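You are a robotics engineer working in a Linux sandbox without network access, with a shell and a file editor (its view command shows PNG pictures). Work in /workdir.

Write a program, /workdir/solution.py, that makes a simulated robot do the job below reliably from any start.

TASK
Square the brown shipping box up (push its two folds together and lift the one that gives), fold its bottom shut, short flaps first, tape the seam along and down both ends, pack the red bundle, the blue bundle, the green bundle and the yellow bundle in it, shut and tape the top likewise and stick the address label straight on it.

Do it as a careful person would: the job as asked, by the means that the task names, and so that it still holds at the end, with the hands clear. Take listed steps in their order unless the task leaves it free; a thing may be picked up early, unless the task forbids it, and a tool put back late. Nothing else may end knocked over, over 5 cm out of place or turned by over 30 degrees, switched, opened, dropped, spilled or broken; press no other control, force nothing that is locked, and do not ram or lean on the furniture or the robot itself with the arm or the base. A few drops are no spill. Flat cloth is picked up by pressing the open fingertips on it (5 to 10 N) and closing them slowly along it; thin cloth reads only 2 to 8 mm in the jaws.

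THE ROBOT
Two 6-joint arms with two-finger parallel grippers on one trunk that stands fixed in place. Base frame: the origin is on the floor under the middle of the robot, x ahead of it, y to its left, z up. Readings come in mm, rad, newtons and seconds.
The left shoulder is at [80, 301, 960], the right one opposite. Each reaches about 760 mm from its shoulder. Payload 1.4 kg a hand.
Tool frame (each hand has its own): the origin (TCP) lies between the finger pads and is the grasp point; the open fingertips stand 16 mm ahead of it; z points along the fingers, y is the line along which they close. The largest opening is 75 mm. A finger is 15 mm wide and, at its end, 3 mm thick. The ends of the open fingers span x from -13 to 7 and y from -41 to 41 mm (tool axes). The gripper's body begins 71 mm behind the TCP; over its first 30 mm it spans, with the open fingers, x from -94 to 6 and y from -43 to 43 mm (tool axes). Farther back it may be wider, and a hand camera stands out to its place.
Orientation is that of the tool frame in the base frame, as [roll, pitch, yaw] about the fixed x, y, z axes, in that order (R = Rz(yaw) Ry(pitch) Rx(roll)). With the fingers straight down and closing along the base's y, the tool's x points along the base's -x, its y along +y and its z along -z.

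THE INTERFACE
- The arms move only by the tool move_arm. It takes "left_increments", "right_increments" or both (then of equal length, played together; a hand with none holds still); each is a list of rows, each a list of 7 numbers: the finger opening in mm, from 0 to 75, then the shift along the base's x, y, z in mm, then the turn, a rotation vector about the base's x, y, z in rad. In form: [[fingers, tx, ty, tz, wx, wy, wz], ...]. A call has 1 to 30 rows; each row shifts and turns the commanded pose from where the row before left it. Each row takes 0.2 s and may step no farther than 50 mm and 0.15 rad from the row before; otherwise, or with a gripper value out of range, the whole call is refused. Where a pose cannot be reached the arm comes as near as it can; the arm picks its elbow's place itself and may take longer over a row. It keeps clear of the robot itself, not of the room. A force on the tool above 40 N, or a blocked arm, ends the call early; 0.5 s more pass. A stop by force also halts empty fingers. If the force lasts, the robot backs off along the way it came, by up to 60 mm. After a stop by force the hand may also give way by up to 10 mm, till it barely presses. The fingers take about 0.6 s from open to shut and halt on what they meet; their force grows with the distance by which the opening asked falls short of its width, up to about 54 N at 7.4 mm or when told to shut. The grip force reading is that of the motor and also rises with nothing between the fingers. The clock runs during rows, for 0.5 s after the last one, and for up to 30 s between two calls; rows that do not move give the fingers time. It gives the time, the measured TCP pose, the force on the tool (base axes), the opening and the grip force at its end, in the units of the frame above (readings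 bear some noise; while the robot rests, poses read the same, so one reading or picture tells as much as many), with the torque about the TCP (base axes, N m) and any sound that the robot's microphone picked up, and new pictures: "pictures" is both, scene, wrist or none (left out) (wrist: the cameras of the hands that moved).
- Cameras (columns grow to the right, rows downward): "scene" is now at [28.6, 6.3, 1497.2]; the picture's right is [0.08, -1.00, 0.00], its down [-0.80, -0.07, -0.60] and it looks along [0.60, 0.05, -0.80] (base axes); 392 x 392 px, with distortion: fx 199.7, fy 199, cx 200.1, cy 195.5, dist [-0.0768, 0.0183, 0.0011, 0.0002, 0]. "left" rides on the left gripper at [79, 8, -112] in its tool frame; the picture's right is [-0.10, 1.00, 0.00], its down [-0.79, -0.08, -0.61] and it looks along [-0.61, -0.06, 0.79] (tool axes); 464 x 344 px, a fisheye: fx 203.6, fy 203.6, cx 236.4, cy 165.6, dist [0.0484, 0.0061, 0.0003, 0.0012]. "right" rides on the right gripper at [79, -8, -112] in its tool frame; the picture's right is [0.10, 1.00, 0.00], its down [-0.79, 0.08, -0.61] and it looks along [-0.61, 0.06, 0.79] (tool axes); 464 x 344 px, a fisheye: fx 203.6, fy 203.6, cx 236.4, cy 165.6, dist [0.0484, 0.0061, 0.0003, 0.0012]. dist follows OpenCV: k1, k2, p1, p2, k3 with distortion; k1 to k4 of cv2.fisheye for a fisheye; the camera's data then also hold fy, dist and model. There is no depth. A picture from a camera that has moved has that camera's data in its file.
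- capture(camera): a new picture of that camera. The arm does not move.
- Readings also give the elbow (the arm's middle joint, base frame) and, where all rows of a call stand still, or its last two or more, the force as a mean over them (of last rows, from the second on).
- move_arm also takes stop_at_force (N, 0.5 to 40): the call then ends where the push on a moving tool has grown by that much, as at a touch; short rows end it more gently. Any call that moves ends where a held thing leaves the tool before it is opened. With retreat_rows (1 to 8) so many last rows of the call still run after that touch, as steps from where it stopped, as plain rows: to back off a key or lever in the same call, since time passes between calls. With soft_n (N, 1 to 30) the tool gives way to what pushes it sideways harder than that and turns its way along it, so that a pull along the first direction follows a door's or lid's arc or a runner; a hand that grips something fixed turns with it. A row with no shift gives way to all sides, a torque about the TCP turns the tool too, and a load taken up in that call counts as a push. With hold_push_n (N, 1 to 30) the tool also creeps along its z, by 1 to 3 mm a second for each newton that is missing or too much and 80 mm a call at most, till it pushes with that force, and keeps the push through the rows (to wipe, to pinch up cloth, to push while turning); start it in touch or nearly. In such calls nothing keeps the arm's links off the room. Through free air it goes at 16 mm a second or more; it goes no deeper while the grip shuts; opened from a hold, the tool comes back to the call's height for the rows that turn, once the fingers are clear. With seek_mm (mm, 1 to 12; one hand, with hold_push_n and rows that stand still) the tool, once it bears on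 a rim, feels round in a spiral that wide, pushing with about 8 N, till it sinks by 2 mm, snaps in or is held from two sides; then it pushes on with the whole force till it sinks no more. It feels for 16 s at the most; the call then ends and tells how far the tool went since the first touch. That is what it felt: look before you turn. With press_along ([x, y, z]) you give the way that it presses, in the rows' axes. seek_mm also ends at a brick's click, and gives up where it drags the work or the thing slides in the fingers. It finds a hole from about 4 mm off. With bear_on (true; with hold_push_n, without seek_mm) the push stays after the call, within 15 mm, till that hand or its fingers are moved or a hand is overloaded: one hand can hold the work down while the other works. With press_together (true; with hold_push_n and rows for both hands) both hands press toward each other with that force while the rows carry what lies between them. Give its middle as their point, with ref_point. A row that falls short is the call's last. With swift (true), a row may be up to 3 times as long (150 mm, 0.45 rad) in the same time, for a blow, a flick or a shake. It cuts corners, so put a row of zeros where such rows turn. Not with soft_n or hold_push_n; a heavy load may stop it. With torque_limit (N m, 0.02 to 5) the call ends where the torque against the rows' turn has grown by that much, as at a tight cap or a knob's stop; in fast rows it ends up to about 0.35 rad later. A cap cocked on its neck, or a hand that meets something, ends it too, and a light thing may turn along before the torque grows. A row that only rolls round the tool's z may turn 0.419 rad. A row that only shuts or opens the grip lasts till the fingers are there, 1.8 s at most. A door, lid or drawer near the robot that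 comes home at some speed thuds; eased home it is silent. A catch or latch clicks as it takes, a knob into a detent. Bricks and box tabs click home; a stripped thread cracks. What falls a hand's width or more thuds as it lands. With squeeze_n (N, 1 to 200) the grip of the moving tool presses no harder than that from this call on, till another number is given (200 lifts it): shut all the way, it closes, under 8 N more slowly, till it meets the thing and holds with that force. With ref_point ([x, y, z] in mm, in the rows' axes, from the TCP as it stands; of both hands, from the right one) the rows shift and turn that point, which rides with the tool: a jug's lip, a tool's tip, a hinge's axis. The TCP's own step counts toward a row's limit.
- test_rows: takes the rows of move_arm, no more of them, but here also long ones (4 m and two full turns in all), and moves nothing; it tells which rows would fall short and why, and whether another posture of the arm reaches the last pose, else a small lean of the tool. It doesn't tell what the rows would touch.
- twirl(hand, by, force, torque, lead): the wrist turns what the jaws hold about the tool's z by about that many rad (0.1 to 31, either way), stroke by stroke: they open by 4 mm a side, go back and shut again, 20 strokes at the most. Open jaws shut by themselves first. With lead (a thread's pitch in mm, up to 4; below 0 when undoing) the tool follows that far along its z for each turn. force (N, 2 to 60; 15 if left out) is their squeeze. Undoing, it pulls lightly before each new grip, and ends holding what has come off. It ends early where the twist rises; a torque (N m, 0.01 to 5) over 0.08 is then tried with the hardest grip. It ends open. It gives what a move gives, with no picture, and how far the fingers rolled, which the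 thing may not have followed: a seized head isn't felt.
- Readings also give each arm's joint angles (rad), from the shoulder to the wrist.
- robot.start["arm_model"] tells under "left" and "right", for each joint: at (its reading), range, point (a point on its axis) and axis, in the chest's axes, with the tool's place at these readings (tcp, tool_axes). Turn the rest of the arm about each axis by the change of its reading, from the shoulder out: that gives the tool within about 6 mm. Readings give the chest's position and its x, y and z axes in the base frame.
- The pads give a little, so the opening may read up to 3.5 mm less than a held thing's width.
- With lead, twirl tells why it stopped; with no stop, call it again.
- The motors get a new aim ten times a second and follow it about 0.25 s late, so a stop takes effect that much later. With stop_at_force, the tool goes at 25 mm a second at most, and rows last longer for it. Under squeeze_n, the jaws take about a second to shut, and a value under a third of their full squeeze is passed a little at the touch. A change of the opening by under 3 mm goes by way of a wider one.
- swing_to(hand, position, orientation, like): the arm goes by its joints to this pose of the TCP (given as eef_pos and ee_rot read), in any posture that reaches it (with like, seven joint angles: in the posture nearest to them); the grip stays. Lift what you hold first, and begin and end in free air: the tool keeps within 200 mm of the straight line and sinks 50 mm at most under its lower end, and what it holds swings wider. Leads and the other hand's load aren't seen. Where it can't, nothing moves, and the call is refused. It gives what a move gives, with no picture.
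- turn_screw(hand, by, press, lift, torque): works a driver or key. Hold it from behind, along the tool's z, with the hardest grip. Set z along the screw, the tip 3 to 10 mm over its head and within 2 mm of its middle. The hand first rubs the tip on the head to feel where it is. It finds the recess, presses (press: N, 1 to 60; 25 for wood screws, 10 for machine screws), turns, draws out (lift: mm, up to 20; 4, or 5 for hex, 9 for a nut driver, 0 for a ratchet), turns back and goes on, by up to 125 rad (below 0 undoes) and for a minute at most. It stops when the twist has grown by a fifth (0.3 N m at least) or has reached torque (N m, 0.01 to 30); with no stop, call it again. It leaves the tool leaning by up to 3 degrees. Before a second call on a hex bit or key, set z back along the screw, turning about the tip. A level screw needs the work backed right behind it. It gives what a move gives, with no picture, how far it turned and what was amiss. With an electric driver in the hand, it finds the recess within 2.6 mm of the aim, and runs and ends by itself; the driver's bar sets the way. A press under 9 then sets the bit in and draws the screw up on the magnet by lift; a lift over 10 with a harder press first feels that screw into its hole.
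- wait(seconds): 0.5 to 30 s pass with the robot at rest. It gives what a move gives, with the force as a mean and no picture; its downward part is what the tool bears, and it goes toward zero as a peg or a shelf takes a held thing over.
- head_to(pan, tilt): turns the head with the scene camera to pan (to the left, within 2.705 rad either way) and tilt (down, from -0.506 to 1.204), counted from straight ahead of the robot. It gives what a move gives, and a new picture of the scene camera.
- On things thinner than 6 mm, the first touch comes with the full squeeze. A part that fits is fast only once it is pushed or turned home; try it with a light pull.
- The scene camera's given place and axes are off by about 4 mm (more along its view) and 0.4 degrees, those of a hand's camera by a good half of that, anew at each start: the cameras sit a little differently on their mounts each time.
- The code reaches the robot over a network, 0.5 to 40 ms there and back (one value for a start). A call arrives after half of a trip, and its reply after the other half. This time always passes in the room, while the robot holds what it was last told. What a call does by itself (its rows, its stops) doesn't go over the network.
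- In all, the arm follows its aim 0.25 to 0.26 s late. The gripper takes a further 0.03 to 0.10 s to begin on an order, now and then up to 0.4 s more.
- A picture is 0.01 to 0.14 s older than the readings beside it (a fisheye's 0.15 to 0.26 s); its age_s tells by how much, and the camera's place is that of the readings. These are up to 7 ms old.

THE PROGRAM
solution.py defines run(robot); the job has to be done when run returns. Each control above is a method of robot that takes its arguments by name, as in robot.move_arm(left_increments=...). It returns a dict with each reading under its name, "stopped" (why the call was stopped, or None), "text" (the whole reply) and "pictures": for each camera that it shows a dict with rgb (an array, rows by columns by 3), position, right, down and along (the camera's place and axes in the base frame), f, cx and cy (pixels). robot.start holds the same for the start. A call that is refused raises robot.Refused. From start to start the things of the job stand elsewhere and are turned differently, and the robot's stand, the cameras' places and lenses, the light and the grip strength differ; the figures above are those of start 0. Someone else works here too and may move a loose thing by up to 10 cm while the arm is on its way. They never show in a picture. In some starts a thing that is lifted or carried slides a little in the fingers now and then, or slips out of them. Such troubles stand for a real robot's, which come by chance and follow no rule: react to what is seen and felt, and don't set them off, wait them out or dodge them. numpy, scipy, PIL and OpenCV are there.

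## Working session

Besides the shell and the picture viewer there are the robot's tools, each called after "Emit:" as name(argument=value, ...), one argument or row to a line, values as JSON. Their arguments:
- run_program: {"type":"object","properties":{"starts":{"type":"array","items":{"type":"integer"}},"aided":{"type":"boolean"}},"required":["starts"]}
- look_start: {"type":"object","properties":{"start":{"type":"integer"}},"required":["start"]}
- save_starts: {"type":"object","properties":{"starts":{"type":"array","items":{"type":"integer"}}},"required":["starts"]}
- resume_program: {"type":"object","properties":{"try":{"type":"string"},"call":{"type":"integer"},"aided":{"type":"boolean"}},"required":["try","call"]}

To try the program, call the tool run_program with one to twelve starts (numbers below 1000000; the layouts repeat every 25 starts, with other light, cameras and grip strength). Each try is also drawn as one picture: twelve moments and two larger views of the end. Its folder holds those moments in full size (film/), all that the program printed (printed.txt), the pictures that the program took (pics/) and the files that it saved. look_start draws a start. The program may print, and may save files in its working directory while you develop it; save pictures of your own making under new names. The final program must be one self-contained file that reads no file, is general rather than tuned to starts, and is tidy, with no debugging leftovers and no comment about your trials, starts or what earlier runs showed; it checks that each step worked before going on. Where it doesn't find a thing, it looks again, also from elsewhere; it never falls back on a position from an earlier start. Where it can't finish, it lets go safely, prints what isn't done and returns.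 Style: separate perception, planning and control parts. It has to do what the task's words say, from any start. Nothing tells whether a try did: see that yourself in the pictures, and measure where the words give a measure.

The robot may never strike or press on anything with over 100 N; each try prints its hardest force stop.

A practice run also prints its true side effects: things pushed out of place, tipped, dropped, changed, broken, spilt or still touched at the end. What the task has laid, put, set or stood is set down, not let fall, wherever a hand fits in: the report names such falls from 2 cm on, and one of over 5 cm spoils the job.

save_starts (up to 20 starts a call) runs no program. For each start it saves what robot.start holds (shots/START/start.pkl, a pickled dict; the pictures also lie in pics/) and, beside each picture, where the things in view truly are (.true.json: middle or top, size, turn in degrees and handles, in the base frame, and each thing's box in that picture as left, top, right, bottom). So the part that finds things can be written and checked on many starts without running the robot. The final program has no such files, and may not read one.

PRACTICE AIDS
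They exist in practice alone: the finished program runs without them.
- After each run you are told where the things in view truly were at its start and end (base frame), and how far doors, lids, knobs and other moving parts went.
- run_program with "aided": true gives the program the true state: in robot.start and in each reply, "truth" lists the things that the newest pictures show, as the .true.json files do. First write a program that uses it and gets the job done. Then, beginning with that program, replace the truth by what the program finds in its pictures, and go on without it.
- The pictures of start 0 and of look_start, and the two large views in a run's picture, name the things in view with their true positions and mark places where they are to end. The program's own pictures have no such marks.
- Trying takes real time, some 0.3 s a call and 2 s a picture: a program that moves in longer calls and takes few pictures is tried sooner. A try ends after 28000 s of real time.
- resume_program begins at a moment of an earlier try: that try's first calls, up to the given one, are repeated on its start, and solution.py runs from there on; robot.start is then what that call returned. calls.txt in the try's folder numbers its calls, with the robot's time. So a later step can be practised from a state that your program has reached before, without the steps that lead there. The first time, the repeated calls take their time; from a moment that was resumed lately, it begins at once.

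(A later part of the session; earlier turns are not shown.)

View /workdir/tmp/a.png

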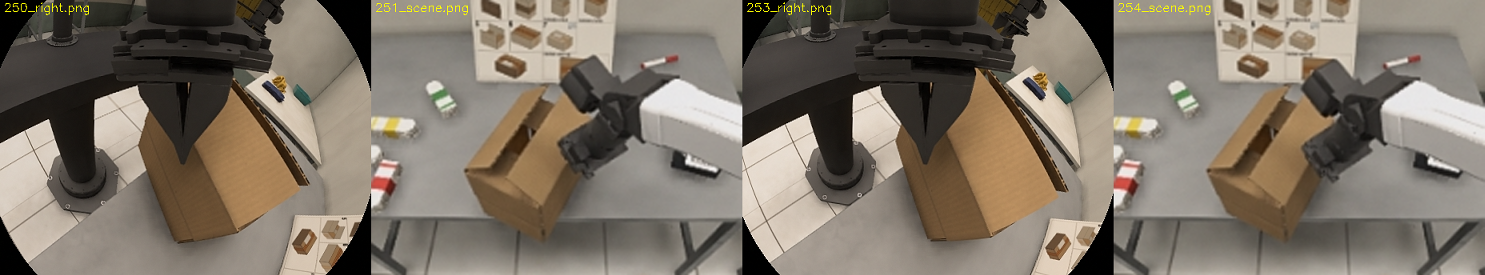

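```bash
cd /workdir && wc -l src/*.py && cat fallen.py && diff -r bak/src_066 src
```

```text
   193 src/a_geom.py
   207 src/b_things.py
   128 src/c0_view.py
   149 src/c1_match.py
    97 src/c2_calib.py
   137 src/c3_eyes.py
   164 src/d_planning.py
   176 src/e0_handling.py
   132 src/e1_box.py
   207 src/e2_top.py
   261 src/f_control.py
   203 src/g0_handling.py
   526 src/g1_job.py
  2580 total
# fallen.py : stance fits of dropped guns
exec(open('/workdir/jb.py').read())
import time
cases=[(f'065_start{s}',None) for s in (0,2,6,8,11,12,36)]+[('064_start86',263),('063_start60',195),('064_start60',634)]
if os.environ.get('C'): cases=[(c.split(':')[0],int(c.split(':')[1])) for c in os.environ['C'].split()]
ims=[]; Eyes.SURE['gun']=0.1
for run,after in cases:
    L=_load(run); n=[r['n'] for r in L if r.get('tag')=='fallen'][0] if after is None else [r['n'] for r in L if r['n']>after and 'scene' in r['pictures']][0]
    job,vs=views2(run,n,1); sc=job.scene; o=[]; t=time.time()
    for sc.gun_stance in range(5):
        sc.places.pop('gun',None); s=job.eyes.find('gun',vs); o.append('%.2f'%s.worth if s else ' -- ')
    t=time.time()-t
    sc.gun_stance=None; s=job.eyes.find('gun',vs); T=[x for r in L if n<=r['n']<n+12 for x in r.get('truth') or [] if 'gun' in x['name']]
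    G=sc.frame('gun')@sc.stance('gun')
    print(run,n,*o,'|',sc.gun_stance,G[:3,3].round(),round(bearing(G[:3,0])),'|',T and (T[0]['handles'],T[0]['yaw'],T[0]['tilt']),'%.0fs'%t)
    v=vs[0]; u=v.project(apply(G,(100,0,0))); k=7
    im=cv2.warpAffine(v.rgb,np.float32([[1/k,0,u[0]-240/k],[0,1/k,u[1]-200/k]]),(480,400),flags=cv2.INTER_CUBIC|cv2.WARP_INVERSE_MAP)
    for p in sc.only('gun'): cv2.polylines(im,[cv2.convexHull(((v.project(p.corners())-u)*k+(240,200)).astype(np.int32))],True,(0,255,0))
    ims.append(im)
save('a',grid(ims,4),0.75)
diff -r bak/src_066/b_things.py src/b_things.py
29a30,32
>     def shows_from(self, eye):
>         return bool(self.colour)
> 
52a56,62
> class Disc(Drum):
>     """A round face, which shows only from its z side."""
> 
>     def shows_from(self, eye):
>         return apply(inv(self.place), eye)[2] > 0
> 
> 
67,68c77,78
<             Drum((129, 27, 0), (110, 110, 48), "orange"), Drum((129, 27, 25), (76, 76, 2), "blue"),
<             Block((0, 0, 0), (122, 22, 32), "blue")],
---
>             Drum((129, 27, 0), (110, 110, 48), "orange"), Disc((129, 27, 25), (76, 76, 2), "blue"),
>             Disc(pose((129, 39, -25), rx(180)), (52, 52, 2), "blue"), Block((0, 0, 0), (122, 22, 32), "blue")],
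70a81,82
> GUN_STANCES = [pose(EZ * (height - 29), ry(pitch) @ rx(roll))      # as it should lie, and as it may after a fall
>                for roll, pitch, height in ((0, 0, 29), (180, 0, 29), (-90, -22, 33), (-90, 44, 164), (90, -6, 18))]
136a149
>         self.gun_stance = 0                                     # which of its stances, or None if that isn't known
147c160,164
<         return (self.box or FLAT_BOX).parts if name == "box" else PARTS[name]
---
>         return (self.box or FLAT_BOX).parts if name == "box" else [p.at(self.stance(name)) for p in PARTS[name]]
> 
>     def stance(self, name):
>         """A thing's own frame in the level one that is kept for it."""
>         return GUN_STANCES[self.gun_stance or 0] if name == "gun" else pose()
diff -r bak/src_066/c1_match.py src/c1_match.py
32c32
<         canvas = np.zeros_like(self.patch.clear)
---
>         canvas, eye = np.zeros_like(self.patch.clear), apply(inv(place) @ self.patch.frame, self.patch.eye)
34c34
<             if part.colour:
---
>             if part.shows_from(eye):
diff -r bak/src_066/c3_eyes.py src/c3_eyes.py
22a23,24
>         if name == "gun" and scene.gun_stance is None:
>             return self.find_fallen_gun(views)
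49a52,62
> 
>     def find_fallen_gun(self, views):
>         scene, found = self.scene, {}
>         for scene.gun_stance in range(len(GUN_STANCES)):
>             scene.places.pop("gun", None)
>             if sighting := self.find("gun", views):
>                 found[scene.gun_stance] = sighting
>         scene.gun_stance = max(found, key=lambda stance: found[stance].worth, default=None)
>         if found:
>             scene.put("gun", found[scene.gun_stance].place)
>         return found.get(scene.gun_stance)
diff -r bak/src_066/e1_box.py src/e1_box.py
75a76
>                 touch.away[2] += 170 * math.sin(rad(self.scene.box.shear - Carton.FLAT))
diff -r bak/src_066/g1_job.py src/g1_job.py
60a61
>             self.scene.box = self.scene.box.changed(shear=min(self.scene.box.shear, 10))    # the hands flatten it
66,67c67,70
<         if self.scene.box.shear > Carton.FLAT and self.is_square():
<             return
---
>         if self.scene.box.shear > Carton.FLAT:
>             if self.is_square():
>                 return
>             self.make_room()
74a78
>             self.scene.box = flat.raised(15)
84,86c88,91
<         for newtons in (28, 29):
<             stages = [(2, 0), (2, newtons)], [(14, newtons)], [(22, 18), (32, 9), (45, 4)]      # shear, push
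<             for stage, step in zip(stages, (5, 6, 8)):
---
>         """The creases give only to a hard push. It has to ease as they do, or the box would snap open."""
>         for giving in (7, 11):
>             stages = [(2, 0), (2, 28)], [(giving, 28)], [(15, 17), (22, 11), (32, 7), (45, 4)]      # shear, push
>             for stage, step in zip(stages, (5, 4, 7)):
```

```bash
cd /workdir; cat jb.py; cat ed.py
```

```text
import sys; sys.argv=['x']; __name__='x'
exec(open('/workdir/fake.py').read())
def jobat(run,call):
    f=Fake(); job=Job(f); f.rig=job.rig; restore(job,run,call); return job
def why(sc,n=3,k=-1):
    opts=FAILED[k]; rank=sorted(((min(min(s.reach(),s.room()) for s in sw),n) for n,(_,_,sw) in enumerate(opts[:300])),reverse=True)
    for v,n in rank[:n]:
        m,s=min(enumerate(opts[n][2]),key=lambda s:min(s[1].reach(),s[1].room())); print(f'    {s.arm.name} opt{n} sweep{m} {v:.0f} '+culprit(s,sc))
from functools import lru_cache as _lc
_load=_lc(2)(load)
def views2(run,n,count=2):
    L=_load(run); job=jobat(run,n-1); out=[]
    st=rich(pickle.loads([r for r in L if r['n']==n-1][0]['state']))
    for r in [r for r in L if r['n']<=n and r['pictures']][-count:]:
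        (c,p),=r['pictures'].items(); v=View(p,c)
        for a in job.arms: a.__dict__.update(st[a.name]); a.read([x for x in L if x['n']<=n and 'left_eef_pos' in x][-1])
        if c=='scene': v.pose=v.nominal@st['head']
        else: a=job.rig.arms[c]; v.pose=a.pose@inv(a.reported)@v.pose@a.mount
        for a in job.arms: v.hide(*a.outline(a.q))
        out.append(v)
    job.scene.__dict__.update(st['scene'])
    return job,out
import glob
def path(f): return glob.glob('/workdir/src/'+f+'*')[0] if '/' not in f else '/workdir/'+f
def sub(f,*pairs):
    s=open(path(f)).read()
    for a,b in zip(pairs[::2],pairs[1::2]):
        assert a in s,(f,a); s=s.replace(a,b,1)
    open(path(f),'w').write(s)
def span(f,a,b,new):
    """replace from a up to (not including) b"""
    s=open(path(f)).read(); i=s.index(a); j=s.index(b,i+1) if b else len(s); open(path(f),'w').write(s[:i]+new+s[j:])
def method(f,name,new):
    """replace a def (any indentation)"""
    import re
    s=open(path(f)).read(); m=re.search(r'^( *)def '+name+r'\(',s,re.M); e=re.compile(r'\n+(?= {0,%d}\S)|\n*\Z'%len(m[1])).search(s,m.end())
    open(path(f),'w').write(s[:m.start()]+new.strip('\n')+s[e.start():])
```

```bash
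cd /workdir && cat src/b_things.py src/c1_match.py src/c3_eyes.py
```

```text
# ============================================================================
# Shapes of the things (mm)
# ============================================================================
TABLE = 740.0
BUNDLES = ("red", "blue", "green", "yellow")
NAMES = {"box": "box", "gun": "tape gun", "feeder": "label feeder", **{c: c + " bundle" for c in BUNDLES}}
HANDS = ("left", "right")
OPEN, SHUT = 75.0, 0.0              # of the jaws
EASE = np.zeros(3)                  # no push
DOWN = aim(-EZ, -EX)                # tool axes with the fingers straight down
TIP = vec(0, 0, 16)                 # between the fingertips, in the tool frame
NAIL = vec(6, 0, 16)                # the fingertips' edge on the camera side
KNUCKLE = vec(-13, 0, 16)           # and on the other side
RIGHT_NAIL = NAIL - EY * OPEN / 2
GRIPPING = 34                       # degrees; fingertips that lean farther than this on a surface slide over it
ROLLER = vec(235, -30, 0)           # in the tape gun's frame: origin in the handle, x toward the head


class Block:
    """A cuboid part of a thing."""
    UNIT = lattice((-1, 1), (-1, 1), (-1, 1))

    def __init__(self, place, size, colour=None):
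        self.place = pose(place) if len(place) == 3 else place
        self.half, self.colour = np.asarray(size, float) / 2, colour

    def at(self, frame):
        return type(self)(frame @ self.place, 2 * self.half, self.colour)

    def shows_from(self, eye):
        return bool(self.colour)

    def corners(self):
        return apply(self.place, self.UNIT * self.half)

    def filling(self, spacing=18):
        points = apply(self.place, lattice(*(np.linspace(-h, h, 2 + int(2 * h / spacing)) for h in self.half)))
        return np.vstack([self.corners(), points[self.distance(points) < 0.1]])

    def excess(self, local):
        return np.abs(local) - self.half

    def distance(self, points):
        d = self.excess(apply(inv(self.place), points))
        return np.sqrt((np.maximum(d, 0) ** 2).sum(-1)) + np.minimum(d.max(-1), 0)


class Drum(Block):
    """A round part, with its axis along z."""
    UNIT = np.array([(math.cos(a), math.sin(a), z) for a in np.arange(20) * np.pi / 10 for z in (-1, 1)])

    def excess(self, local):
        return np.stack([np.hypot(local[..., 0], local[..., 1]), np.abs(local[..., 2])], -1) - self.half[1:]


class Disc(Drum):
    """A round face, which shows only from its z side."""

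    def shows_from(self, eye):
        return apply(inv(self.place), eye)[2] > 0


def bundle_parts(colour):
    return [Block((0, 0, 0), (135, 45, 34)), *(Block((0, y, 0), (38, 0, 34), colour) for y in (-22.5, 22.5)),
            Block((-9, 0, 17), (117, 43, 0), "white"), Drum((45, 0, 17), (44, 44, 0), "white"),
            Block((0, 0, 17), (38, 45, 0), colour), Block((-57, 0, 17), (7, 40, 0), colour)]


LABEL = Block((0, 0, 0), (114, 76, 0), "white")
LEAFLET = Block(pose(R=ry(29)) @ pose((0, 0, 151.5)), (0, 422, 303))
PARTS = {
    "table": [Block((360, 0, -25), (720, 1300, 50))],
    "leaflet": [LEAFLET],
    "feeder": [Block((27, 0, -38), (118, 120, 74), "dark"), LABEL, Block((-45, 0, -38), (20, 72, 74))],
    "label": [Block((5, 0, -12), (104, 76, 28))],       # as it droops from the jaws
    "gun": [Block((135, -20, -27), (230, 25, 4)), Block((225, -15, 0), (25, 40, 54)), Drum(ROLLER, (24, 24, 54)),
            Drum((129, 27, 0), (110, 110, 48), "orange"), Disc((129, 27, 25), (76, 76, 2), "blue"),
            Disc(pose((129, 39, -25), rx(180)), (52, 52, 2), "blue"), Block((0, 0, 0), (122, 22, 32), "blue")],
    **{colour: bundle_parts(colour) for colour in BUNDLES},
}
GUN_STANCES = [pose(EZ * (height - 29), ry(pitch) @ rx(roll))      # as it should lie, and as it may after a fall
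               for roll, pitch, height in ((0, 0, 29), (180, 0, 29), (-90, -22, 33), (-90, 44, 164), (90, -6, 18))]
BODY = [Block((40, 0, 760), (250, 870, 200)), Drum((-45, 0, 1200), (70, 70, 700))]


class Carton:
    """The box, in the frame of its foot on the table. Its middle has x along the seam, z toward the upper flaps."""
    LENGTH, WIDTH, HEIGHT, FLAP, CARD = 248.0, 178.0, 102.0, 86.0, 4.0
    OPEN, AJAR, SHUT = (0, 0, 0, 0), (88, 88, 51, 51), (90, 90, 90, 90)   # flaps at +x, -x, +y, -y
    HINGES = [pose(R=rz(turn)) @ pose((out, 0, up))
              for turn, out, up in ((0, 122, 47), (180, 122, 47), (90, 87, 51), (-90, 87, 51))]
    LYING = ry(-90) @ rz(-90)       # on a long wall, with the z end toward the robot
    FLAT = 2.0                      # the angle between the walls at a fold, before squaring

    def __init__(self, foot, stance=np.eye(3), shear=90.0, upper=OPEN, lower=OPEN):
        self.foot, self.stance, self.shear, self.upper, self.lower = foot, stance, shear, upper, lower
        panels = [p.at(pose(R=stance)) for p in self.panels()]
        height = -min(p.corners()[:, 2].min() for p in panels)
        self.parts = [p.at(pose(EZ * height)) for p in panels]
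        self.middle = pose(EZ * height, stance)
        self.lid = self.middle @ pose(EZ * (self.HEIGHT + self.CARD) / 2)      # the middle of the shut upper face
        self.yaw, self.upright = bearing(foot[:3, 0]), abs(stance[2, 2]) > 0.9

    def changed(self, **changes):
        fields = {k: getattr(self, k) for k in ("foot", "stance", "shear", "upper", "lower")}
        return Carton(**{**fields, **changes})

    def bent(self, k, angle):
        return self.changed(upper=(*self.upper[:k], angle, *self.upper[k + 1:]))

    def panels(self):
        lean = rz(self.shear - 90)
        for k, hinge in enumerate(self.HINGES):
            out = hinge[:3, 0]
            inside = pose(120 * out, lean @ hinge[:3, :3]) if k < 2 else pose(lean @ out * 85, hinge[:3, :3])
            wall, span = inside @ pose(EX * self.CARD / 2), (174 if k < 2 else 244)
            yield Block(wall, (self.CARD, span, 2 * hinge[2, 3]), "brown")
            for end, angle in ((np.eye(3), self.upper[k]), (rx(180), self.lower[k])):
                flap = wall @ pose(R=end) @ pose(EZ * hinge[2, 3], ry(-angle)) @ pose(EZ * self.FLAP / 2)
                yield Block(flap, (self.CARD, span - 8, self.FLAP), "brown")

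    def raised(self, shear):
        """The lying box at another shear, with the wall that it lies on where it is."""
        slide = 85 * (math.cos(rad(self.shear)) - math.cos(rad(shear)))
        return self.changed(foot=self.foot @ pose(EY * slide), shear=shear)

    def settled(self):
        """The same box; if it stands on an end, described from the end that is up."""
        if not self.upright:
            return self
        foot = self.foot @ pose(R=rz(wrap(bearing(self.stance[:, 0]) + 45, 180) - 45))
        ends = (self.shear, self.upper, self.lower) if self.stance[2, 2] > 0 else (180 - self.shear, self.lower, self.upper)
        return Carton(foot, np.eye(3), *ends)

    def flap(self, k, angle):
        """The frame of upper flap k when folded in by angle: z from its hinge to its rim, x outward."""
        return self.middle @ self.HINGES[k] @ pose(R=ry(-angle))


FLAT_BOX = Carton(pose(), Carton.LYING, Carton.FLAT)


class Scene:
    """Where the things were last seen or put."""

    def __init__(self):
        self.places = {"table": pose((200, 0, TABLE + 85))}     # till it is seen: the table with all that is on it
        self.box, self.packed = None, {}                        # packed things lie in the frame of the box's foot
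        self.gun_stance = 0                                     # which of its stances, or None if that isn't known

    def knows(self, name):
        return self.box is not None if name == "box" else name in self.places or name in self.packed

    def frame(self, name):
        if name in self.packed:
            return self.box.foot @ self.packed[name]
        return self.box.foot if name == "box" else self.places[name]

    def parts(self, name):
        return (self.box or FLAT_BOX).parts if name == "box" else [p.at(self.stance(name)) for p in PARTS[name]]

    def stance(self, name):
        """A thing's own frame in the level one that is kept for it."""
        return GUN_STANCES[self.gun_stance or 0] if name == "gun" else pose()

    def put(self, name, place):
        if name == "box":
            self.box = (self.box or FLAT_BOX).changed(foot=place)
        else:
            self.places[name] = place

    def on_table(self, place):
        return self.only("table")[0].distance(vec(*place[:2, 3], TABLE)) < 90

    def only(self, *names):
        return [p.at(self.frame(name)) for name in names if self.knows(name) for p in self.parts(name)]

    def blocks(self, *without):
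        return self.only(*(name for name in (*self.places, "box") if name not in without))


@lru_cache(64)
def hand_outline(width):
    """Points on the fingers, the gripper's body and the camera, in the tool frame."""
    parts = []
    for s in np.linspace(0, 1, 8):
        across = vec(width / 2, width / 2 + 3 + 27 * s)
        parts.append(lattice(np.linspace(-13 - 77 * s, 6, 2 + int(6 * s)), np.r_[across, -across], [16 - 71 * s]))
    parts.append(lattice(np.linspace(-94, 6, 7), np.linspace(-45, 45, 6), [-71, -101]))
    turn = np.linspace(0, 2 * np.pi, 10, endpoint=False)
    parts += [np.c_[34 * np.cos(turn) - 44, 34 * np.sin(turn), np.full(10, z)] for z in (-118, -135)]
    parts.append(lattice([73, 97], [-14, 0, 14], [-103, -127]))
    parts.append(lattice(np.arange(10, 70, 12), [-5, 5], [-118]))
    return np.vstack(parts)


LIMB_RADII = np.r_[np.full(6, 45.0), np.full(6, 38.0), 42, 42, 36]


def limb_outline(points, axes, sense):
    """Middles of balls that fill the upper arm (the first six), the forearm and the wrist."""
    s = np.linspace(0, 1, 6, endpoint=False)[:, None]
    shoulder, elbow, knuckle, wrist = (points[..., k:k + 1, :] for k in (1, 2, 3, 4))
    motor = wrist - 45 * sense * axes[..., 4:5, :]
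    return np.concatenate([shoulder + s * (elbow - shoulder), elbow + s * (knuckle - elbow), knuckle, wrist, motor], -2)


# ============================================================================
# Perception: finding things by their coloured outlines
# ============================================================================
def climb(merit, start, steps, rounds=5):
    """Pattern search for the values with the highest merit."""
    best = np.array(start, float)
    top = merit(best)
    moves = np.diag(np.array(steps, float))
    moves = [*moves, *(a + s * b for i, a in enumerate(moves) for b in moves[:i] for s in (1, -1))]
    for scale in 0.5 ** np.arange(rounds):
        for _ in range(12):
            before = top
            for move, sign in product(moves, (1, -1)):
                trial = best + sign * scale * move
                value = merit(trial)
                if value > top:
                    best, top = trial, value
            if top == before:
                break
    return best


class Overlay:
    """Lays coloured parts over a patch and tells how well they fit."""

    def __init__(self, patch, parts):
        self.patch = patch
        self.colours = sorted({p.colour for p in parts if p.colour})
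        self.evidence = [patch.evidence(c) for c in self.colours]

    def masks(self, parts, place):
        canvas, eye = np.zeros_like(self.patch.clear), apply(inv(place) @ self.patch.frame, self.patch.eye)
        for part in parts:
            if part.shows_from(eye):
                self.patch.paint(canvas, apply(place, part.corners()), 1 + self.colours.index(part.colour))
        return [canvas == 1 + k for k in range(len(self.colours))]

    def merit(self, parts, place):
        return sum(e[m].sum() for e, m in zip(self.evidence, self.masks(parts, place)))

    def tally(self, parts, place):
        """Pixel counts: of the thing, of it in view, of the right colour there, and of that colour just around it."""
        masks = self.masks(parts, place)
        whole = np.any(masks, axis=0)
        size = 2 * int(0.07 * math.sqrt(whole.sum())) + 3
        around = (cv2.dilate(whole.astype(np.uint8), np.ones((size, size))) > 0) & ~whole
        return (whole.sum(), self.patch.clear[whole].sum(), sum((e[m] > 0).sum() for e, m in zip(self.evidence, masks)),
                sum((e[around] > 0).sum() for e, c in zip(self.evidence, self.colours) if c != "dark"))


class Sighting:
    """A thing fitted into views, starting from a guess. Shape gives its parts for any further unknowns."""

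    def __init__(self, views, shape, guess, hidden_by=(), unknowns=(), steps=()):
        parts = shape(*unknowns)
        corners = np.vstack([p.corners() for p in parts if p.colour])
        middle, radius = (corners.max(0) + corners.min(0)) / 2, np.linalg.norm(np.ptp(corners, axis=0)) / 2
        centre, half = apply(guess, middle), 1.25 * radius + 40
        overlays = [Overlay(Patch(v, pose(centre, aim(v.pose[:3, 3] - centre, EX + 0.01 * EY)), (half, half), half / 110,
                                  hidden_by), parts) for v in views]
        start, steps = vec(0, 0, 0, *unknowns), vec(8, 8, deg(8 / radius), *steps)

        def guessed(v):
            return shape(*v[3:]), guess @ pose(middle + (v[0], v[1], 0), rz(v[2])) @ pose(-middle)

        def merit(v):
            thing = guessed(v)
            return sum(o.merit(*thing) for o in overlays) - 3 * np.abs((v - start) / steps).sum()

        best = climb(merit, start, steps)
        parts, self.place = guessed(best)
        self.unknowns = best[3:]
        whole, clear, inside, spilt = np.array([o.tally(parts, self.place) for o in overlays], float).T
        self.shown = (clear / np.maximum(whole, 1)).max()
        self.worth = ramp(self.shown, 0.05, 0.35) * inside.sum() / max((clear + spilt).sum(), 1)     # 1 is perfect


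def likely_places(view, parts, guess, half_size, turns, hidden_by=(), count=4):
    """The places, within half_size of a guess, at which the parts best cover their colours."""
    frame = pose(guess[:3, 3])
    overlay = Overlay(Patch(view, frame, half_size, 4.0, hidden_by), parts)
    found = []
    for turn in turns:
        place = nudged(guess, 0, 0, turn)
        masks = overlay.masks(parts, place)
        x, y, w, h = cv2.boundingRect(np.any(masks, axis=0).astype(np.uint8))
        merit = sum(cv2.matchTemplate(e, m[y:y + h, x:x + w].astype(np.float32), cv2.TM_CCORR) / max(m.sum(), 1)
                    for e, m in zip(overlay.evidence, masks))
        _, top, _, (u, v) = cv2.minMaxLoc(merit)
        found.append((top, nudged(place, 4.0 * (u - x), 4.0 * (v - y), 0)))
    places = []
    for _, place in sorted(found, key=lambda f: -f[0]):
        if not any(near(place, better, 70, 0.4) for better in places):
            places.append(place)
    return places[:count]


def along(segments, count):
    """Points spread over segments, and the segments' directions there."""
    segments = np.asarray(segments, float)
    s = np.linspace(0.04, 0.96, count)[:, None]
    points = segments[:, :1] * (1 - s) + segments[:, 1:] * s
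    return points.reshape(-1, 3), np.repeat([unit(b - a) for a, b in segments], count, axis=0)


def edge_pixels(view, points, directions, camera=None):
    """Where edge points show, and the picture's direction toward the edge's left (seen from above or the front)."""
    pixels = view.project(points, camera)
    tangent = view.project(points + directions, camera) - pixels
    return pixels, tangent[..., ::-1] * (1, -1) / (np.linalg.norm(tangent, axis=-1, keepdims=True) + 1e-9)


def contrast(view, points, directions, blur):
    """By what share the picture is brighter on the left of each edge point than on its right."""
    shade = cv2.GaussianBlur(np.log(view.balanced.mean(-1) + 20), (0, 0), blur)
    pixels, left = edge_pixels(view, points, directions)
    a, b = pixels + 1.3 * blur * left, pixels - 1.3 * blur * left
    return (lookup(shade, a) - lookup(shade, b)) * lookup(view.clear, a) * lookup(view.clear, b)


LEAFLET_EDGES = along([LEAFLET.corners()[list(ends)] for ends in ((2, 0), (0, 1), (1, 3), (3, 2))], 16)


def find_leaflet(view):
    """The foot of the instruction card that leans behind the box."""
    points, directions = LEAFLET_EDGES
    feet = lattice(np.arange(540, 920, 5), np.arange(-300, 350, 5), [TABLE])
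    turns = range(-20, 21, 2)
    merit = np.array([np.clip(contrast(view, points @ rz(t).T + feet[:, None], directions @ rz(t).T, 1.0), -0.15, 0.15)
                      .mean(1) for t in turns])
    turn, foot = np.unravel_index(merit.argmax(), merit.shape)
    return pose(feet[foot], rz(turns[turn]))


def find_table(view):
    """The middle of the table's front edge: the farthest long line across, and between its two side edges."""
    def strength(segments, places):
        points, directions = along(segments, 50)
        rows = np.array([apply(T, points) for T in places]), np.array([directions @ T[:3, :3].T for T in places])
        return np.minimum(np.abs(contrast(view, *rows, 0.7)), 0.1).mean(1) / 0.1

    places = [pose((x, 0, TABLE), rz(turn)) for x in range(160, 420, 3) for turn in np.arange(-14, 14.1, 0.5)]
    front = strength([((0, -520, 0), (0, 520, 0))], places)
    farthest = max(T[0, 3] for T, s in zip(places, front) if s > 0.75 * front.max())
    edge = max(zip(places, front), key=lambda f: f[1] * (f[0][0, 3] > farthest - 7))[0]
    places = [edge @ pose(EY * y) for y in range(-220, 221, 4)]
    return places[strength([((20, y, 0), (700, y, 0)) for y in (-650, 650)], places).argmax()]


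# ============================================================================
# Perception: keeping the scene up to date
# ============================================================================
class Eyes:
    """Finds the things in views and notes them in the scene."""
    # where on the table a thing is sought: height of its frame, middle and half size of the region, turns
    REGIONS = {"box": ((260, 0, 0), (400, 520), range(-45, 46, 5)),
               "gun": ((300, -300, 29), (380, 420), range(0, 360, 10)),
               "feeder": ((250, -370, 75), (300, 270), range(-60, 61, 10)),
               **{colour: ((300, 230, 17), (340, 460), range(0, 360, 15)) for colour in BUNDLES}}
    SURE = {"box": 0.7, "gun": 0.45, "feeder": 0.72, **{colour: 0.42 for colour in BUNDLES}}

    def __init__(self, scene):
        self.scene, self.lit_card = scene, None

    def survey(self, view):
        """Find the furniture, in a view that the arms keep out of."""
        self.scene.places.update(table=find_table(view), leaflet=find_leaflet(view))

    def find(self, name, views):
        """Fit a thing where it is thought to be, else search for it. Gives the sighting, if there is one."""
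        scene = self.scene
        if name == "gun" and scene.gun_stance is None:
            return self.find_fallen_gun(views)
        parts, others = scene.parts(name), scene.blocks(name, "table")
        middle, half, turns = self.REGIONS[name]
        around, expected = scene.places["table"] @ pose(middle), None
        if scene.knows(name):
            expected = Sighting(views, lambda: parts, scene.frame(name), others)
            if name == "box":
                around, half = scene.frame(name), (380, 380)

        def credible(sighting):
            hidden = expected and expected.shown < 0.6
            strayed = expected and gap(sighting.place, scene.frame(name))[0] > 130
            return sighting.shown > 0.5 and scene.on_table(sighting.place) and not (strayed and hidden)

        sightings = [expected] if expected else []
        confirmed = expected and expected.worth > self.SURE[name] + 0.12 and (
            name == "box" or expected.shown > 0.6 and gap(expected.place, scene.frame(name))[0] < 25)
        if not confirmed:
            guesses = [place for view in views for place in likely_places(view, parts, around, half, turns, others)]
            sightings += filter(credible, (Sighting(views, lambda: parts, guess, others) for guess in guesses))
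        best = max(sightings, key=lambda s: s.worth * (0.5 + 0.5 * s.shown) + 0.08 * (s is expected), default=None)
        stayed = name in BUNDLES and best is expected is not None and near(best.place, scene.frame(name), 12, 0.2)
        if not best or best.worth < (0.26 if stayed else self.SURE[name]):      # a hand's shadow greys a bundle
            return None
        if name == "feeder":        # its own shadow skews its outline, but not the label's
            best.place[:3, :3] = Sighting(views, lambda: [LABEL], best.place).place[:3, :3]
        scene.put(name, best.place)
        return best

    def find_fallen_gun(self, views):
        scene, found = self.scene, {}
        for scene.gun_stance in range(len(GUN_STANCES)):
            scene.places.pop("gun", None)
            if sighting := self.find("gun", views):
                found[scene.gun_stance] = sighting
        scene.gun_stance = max(found, key=lambda stance: found[stance].worth, default=None)
        if found:
            scene.put("gun", found[scene.gun_stance].place)
        return found.get(scene.gun_stance)

    def brightness(self, view, box):
        """Of the box's top, against the table's."""
        height = max(part.corners()[:, 2].max() for part in box.parts)
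        top = apply(box.foot, lattice(range(-60, 61, 10), range(-60, 61, 10), [height]))
        table = apply(self.scene.places["table"], lattice(range(30, 400, 20), range(-600, 600, 20), [0]))
        return np.divide(*(np.median(view.sample(points[None]).mean(-1)) for points in (top, table)))

    def turned(self, view, after, before):
        """Whether the box was turned. Its outlines are alike, but an open end looks dark, and a shut one taped."""
        def fit(box):
            sighting = Sighting([view], lambda: box.parts, box.foot, self.scene.blocks("box", "table"))
            box = box.changed(foot=sighting.place)
            lit = ramp(self.brightness(view, box) / self.lit_card, 0.98, 1.14)
            if box.upright and box.upper == box.SHUT:
                return sighting.worth + 0.2 * ramp(self.tape(view, box).mean(), 0.3, 0.8), box
            return sighting.worth + 0.06 * (1 - lit if box.upright else lit), box

        worths, boxes = zip(*map(fit, (after, before)))
        best = int(worths[1] > worths[0] + 0.03)
        self.scene.box = boxes[best]
        return not best

    @staticmethod
    def grasp(arm, views):
        """The tool's pose in the frame of what it holds, which may have slid between the pads."""
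        pads = pose(R=rx(90))
        parts = [part.at(inv(pads)) for part in arm.held]
        sighting = Sighting(views, lambda: parts, arm.pose @ pads)
        return arm.grasp @ pads @ inv(sighting.place) @ arm.pose if sighting.worth > 0.4 else arm.grasp

    def packed(self, name, view, guess=None):
        """Whether a bundle's band shows in the box. If so, the bundle's place there is noted."""
        foot, layer = self.scene.box.foot, len(self.scene.packed) // 2
        patch = Patch(view, foot @ pose(EZ * (42 + 34 * layer)), (115, 80), 2.0)
        band = np.argwhere(cv2.erode(np.uint8(patch.evidence(name) > 0), np.ones((3, 3))))[:, ::-1]
        if len(band) * patch.pitch ** 2 < 350:
            return False
        if guess is None:
            guess = patch.frame @ pose((*(patch.corner + patch.pitch * np.median(band, axis=0)), -17))
        self.scene.packed[name] = inv(foot) @ Sighting([view], lambda: PARTS[name], guess).place
        return True

    @staticmethod
    def tape(view, box):
        """Where tape shows over the seam: at points from the lid's far end on, and last on the near wall."""
        seam = np.vstack([lattice(np.arange(110, -111, -10), [0], [0]), lattice([-box.LENGTH / 2], [0], (-14, -24, -34))])
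        points = apply(box.foot @ box.lid, seam[:, None] + np.outer((-6, 6, -65, -50, 50, 65), EY))
        red, green, _ = np.moveaxis(view.sample(points, view.balanced), -1, 0) + 1
        redder = (red / green)[:, :2].min(1) / np.median((red / green)[:, 2:], axis=1)
        return np.r_[redder[:-3] > 1.12, redder[-3:].mean() > 1.035]        # seen at a slant, it looks pale

    def label_taken(self, views):
        """Whether the feeder's top shows dark where the label lay."""
        points = apply(self.scene.frame("feeder"), lattice(range(-10, 51, 10), range(-25, 26, 10), [0]))[None]
        return sum(np.sum(np.sign(view.sample(points).mean(-1) - 0.85 * np.median(view.rgb[view.clear > 0]))
                          * view.sample(points, view.clear)) for view in views) <= 0

    @staticmethod
    def label(views, guess):
        """The label's frame, if it shows near the guess."""
        sighting = Sighting(views, lambda: [LABEL], guess)
        return sighting.place if sighting.worth > 0.5 else None

    def shear(self, views, guesses):
        """Fit the box with the angle between its walls left open, from the best of some guessed boxes."""
        def fit(box):
            return Sighting(views, lambda a: box.changed(shear=a).parts, box.foot, others, [box.shear], [4])

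        others = self.scene.blocks("box", "table")
        best = max(map(fit, guesses), key=lambda s: s.worth)
        self.scene.box = guesses[0].changed(foot=best.place, shear=best.unknowns[0])
        return self.scene.box.shear
```

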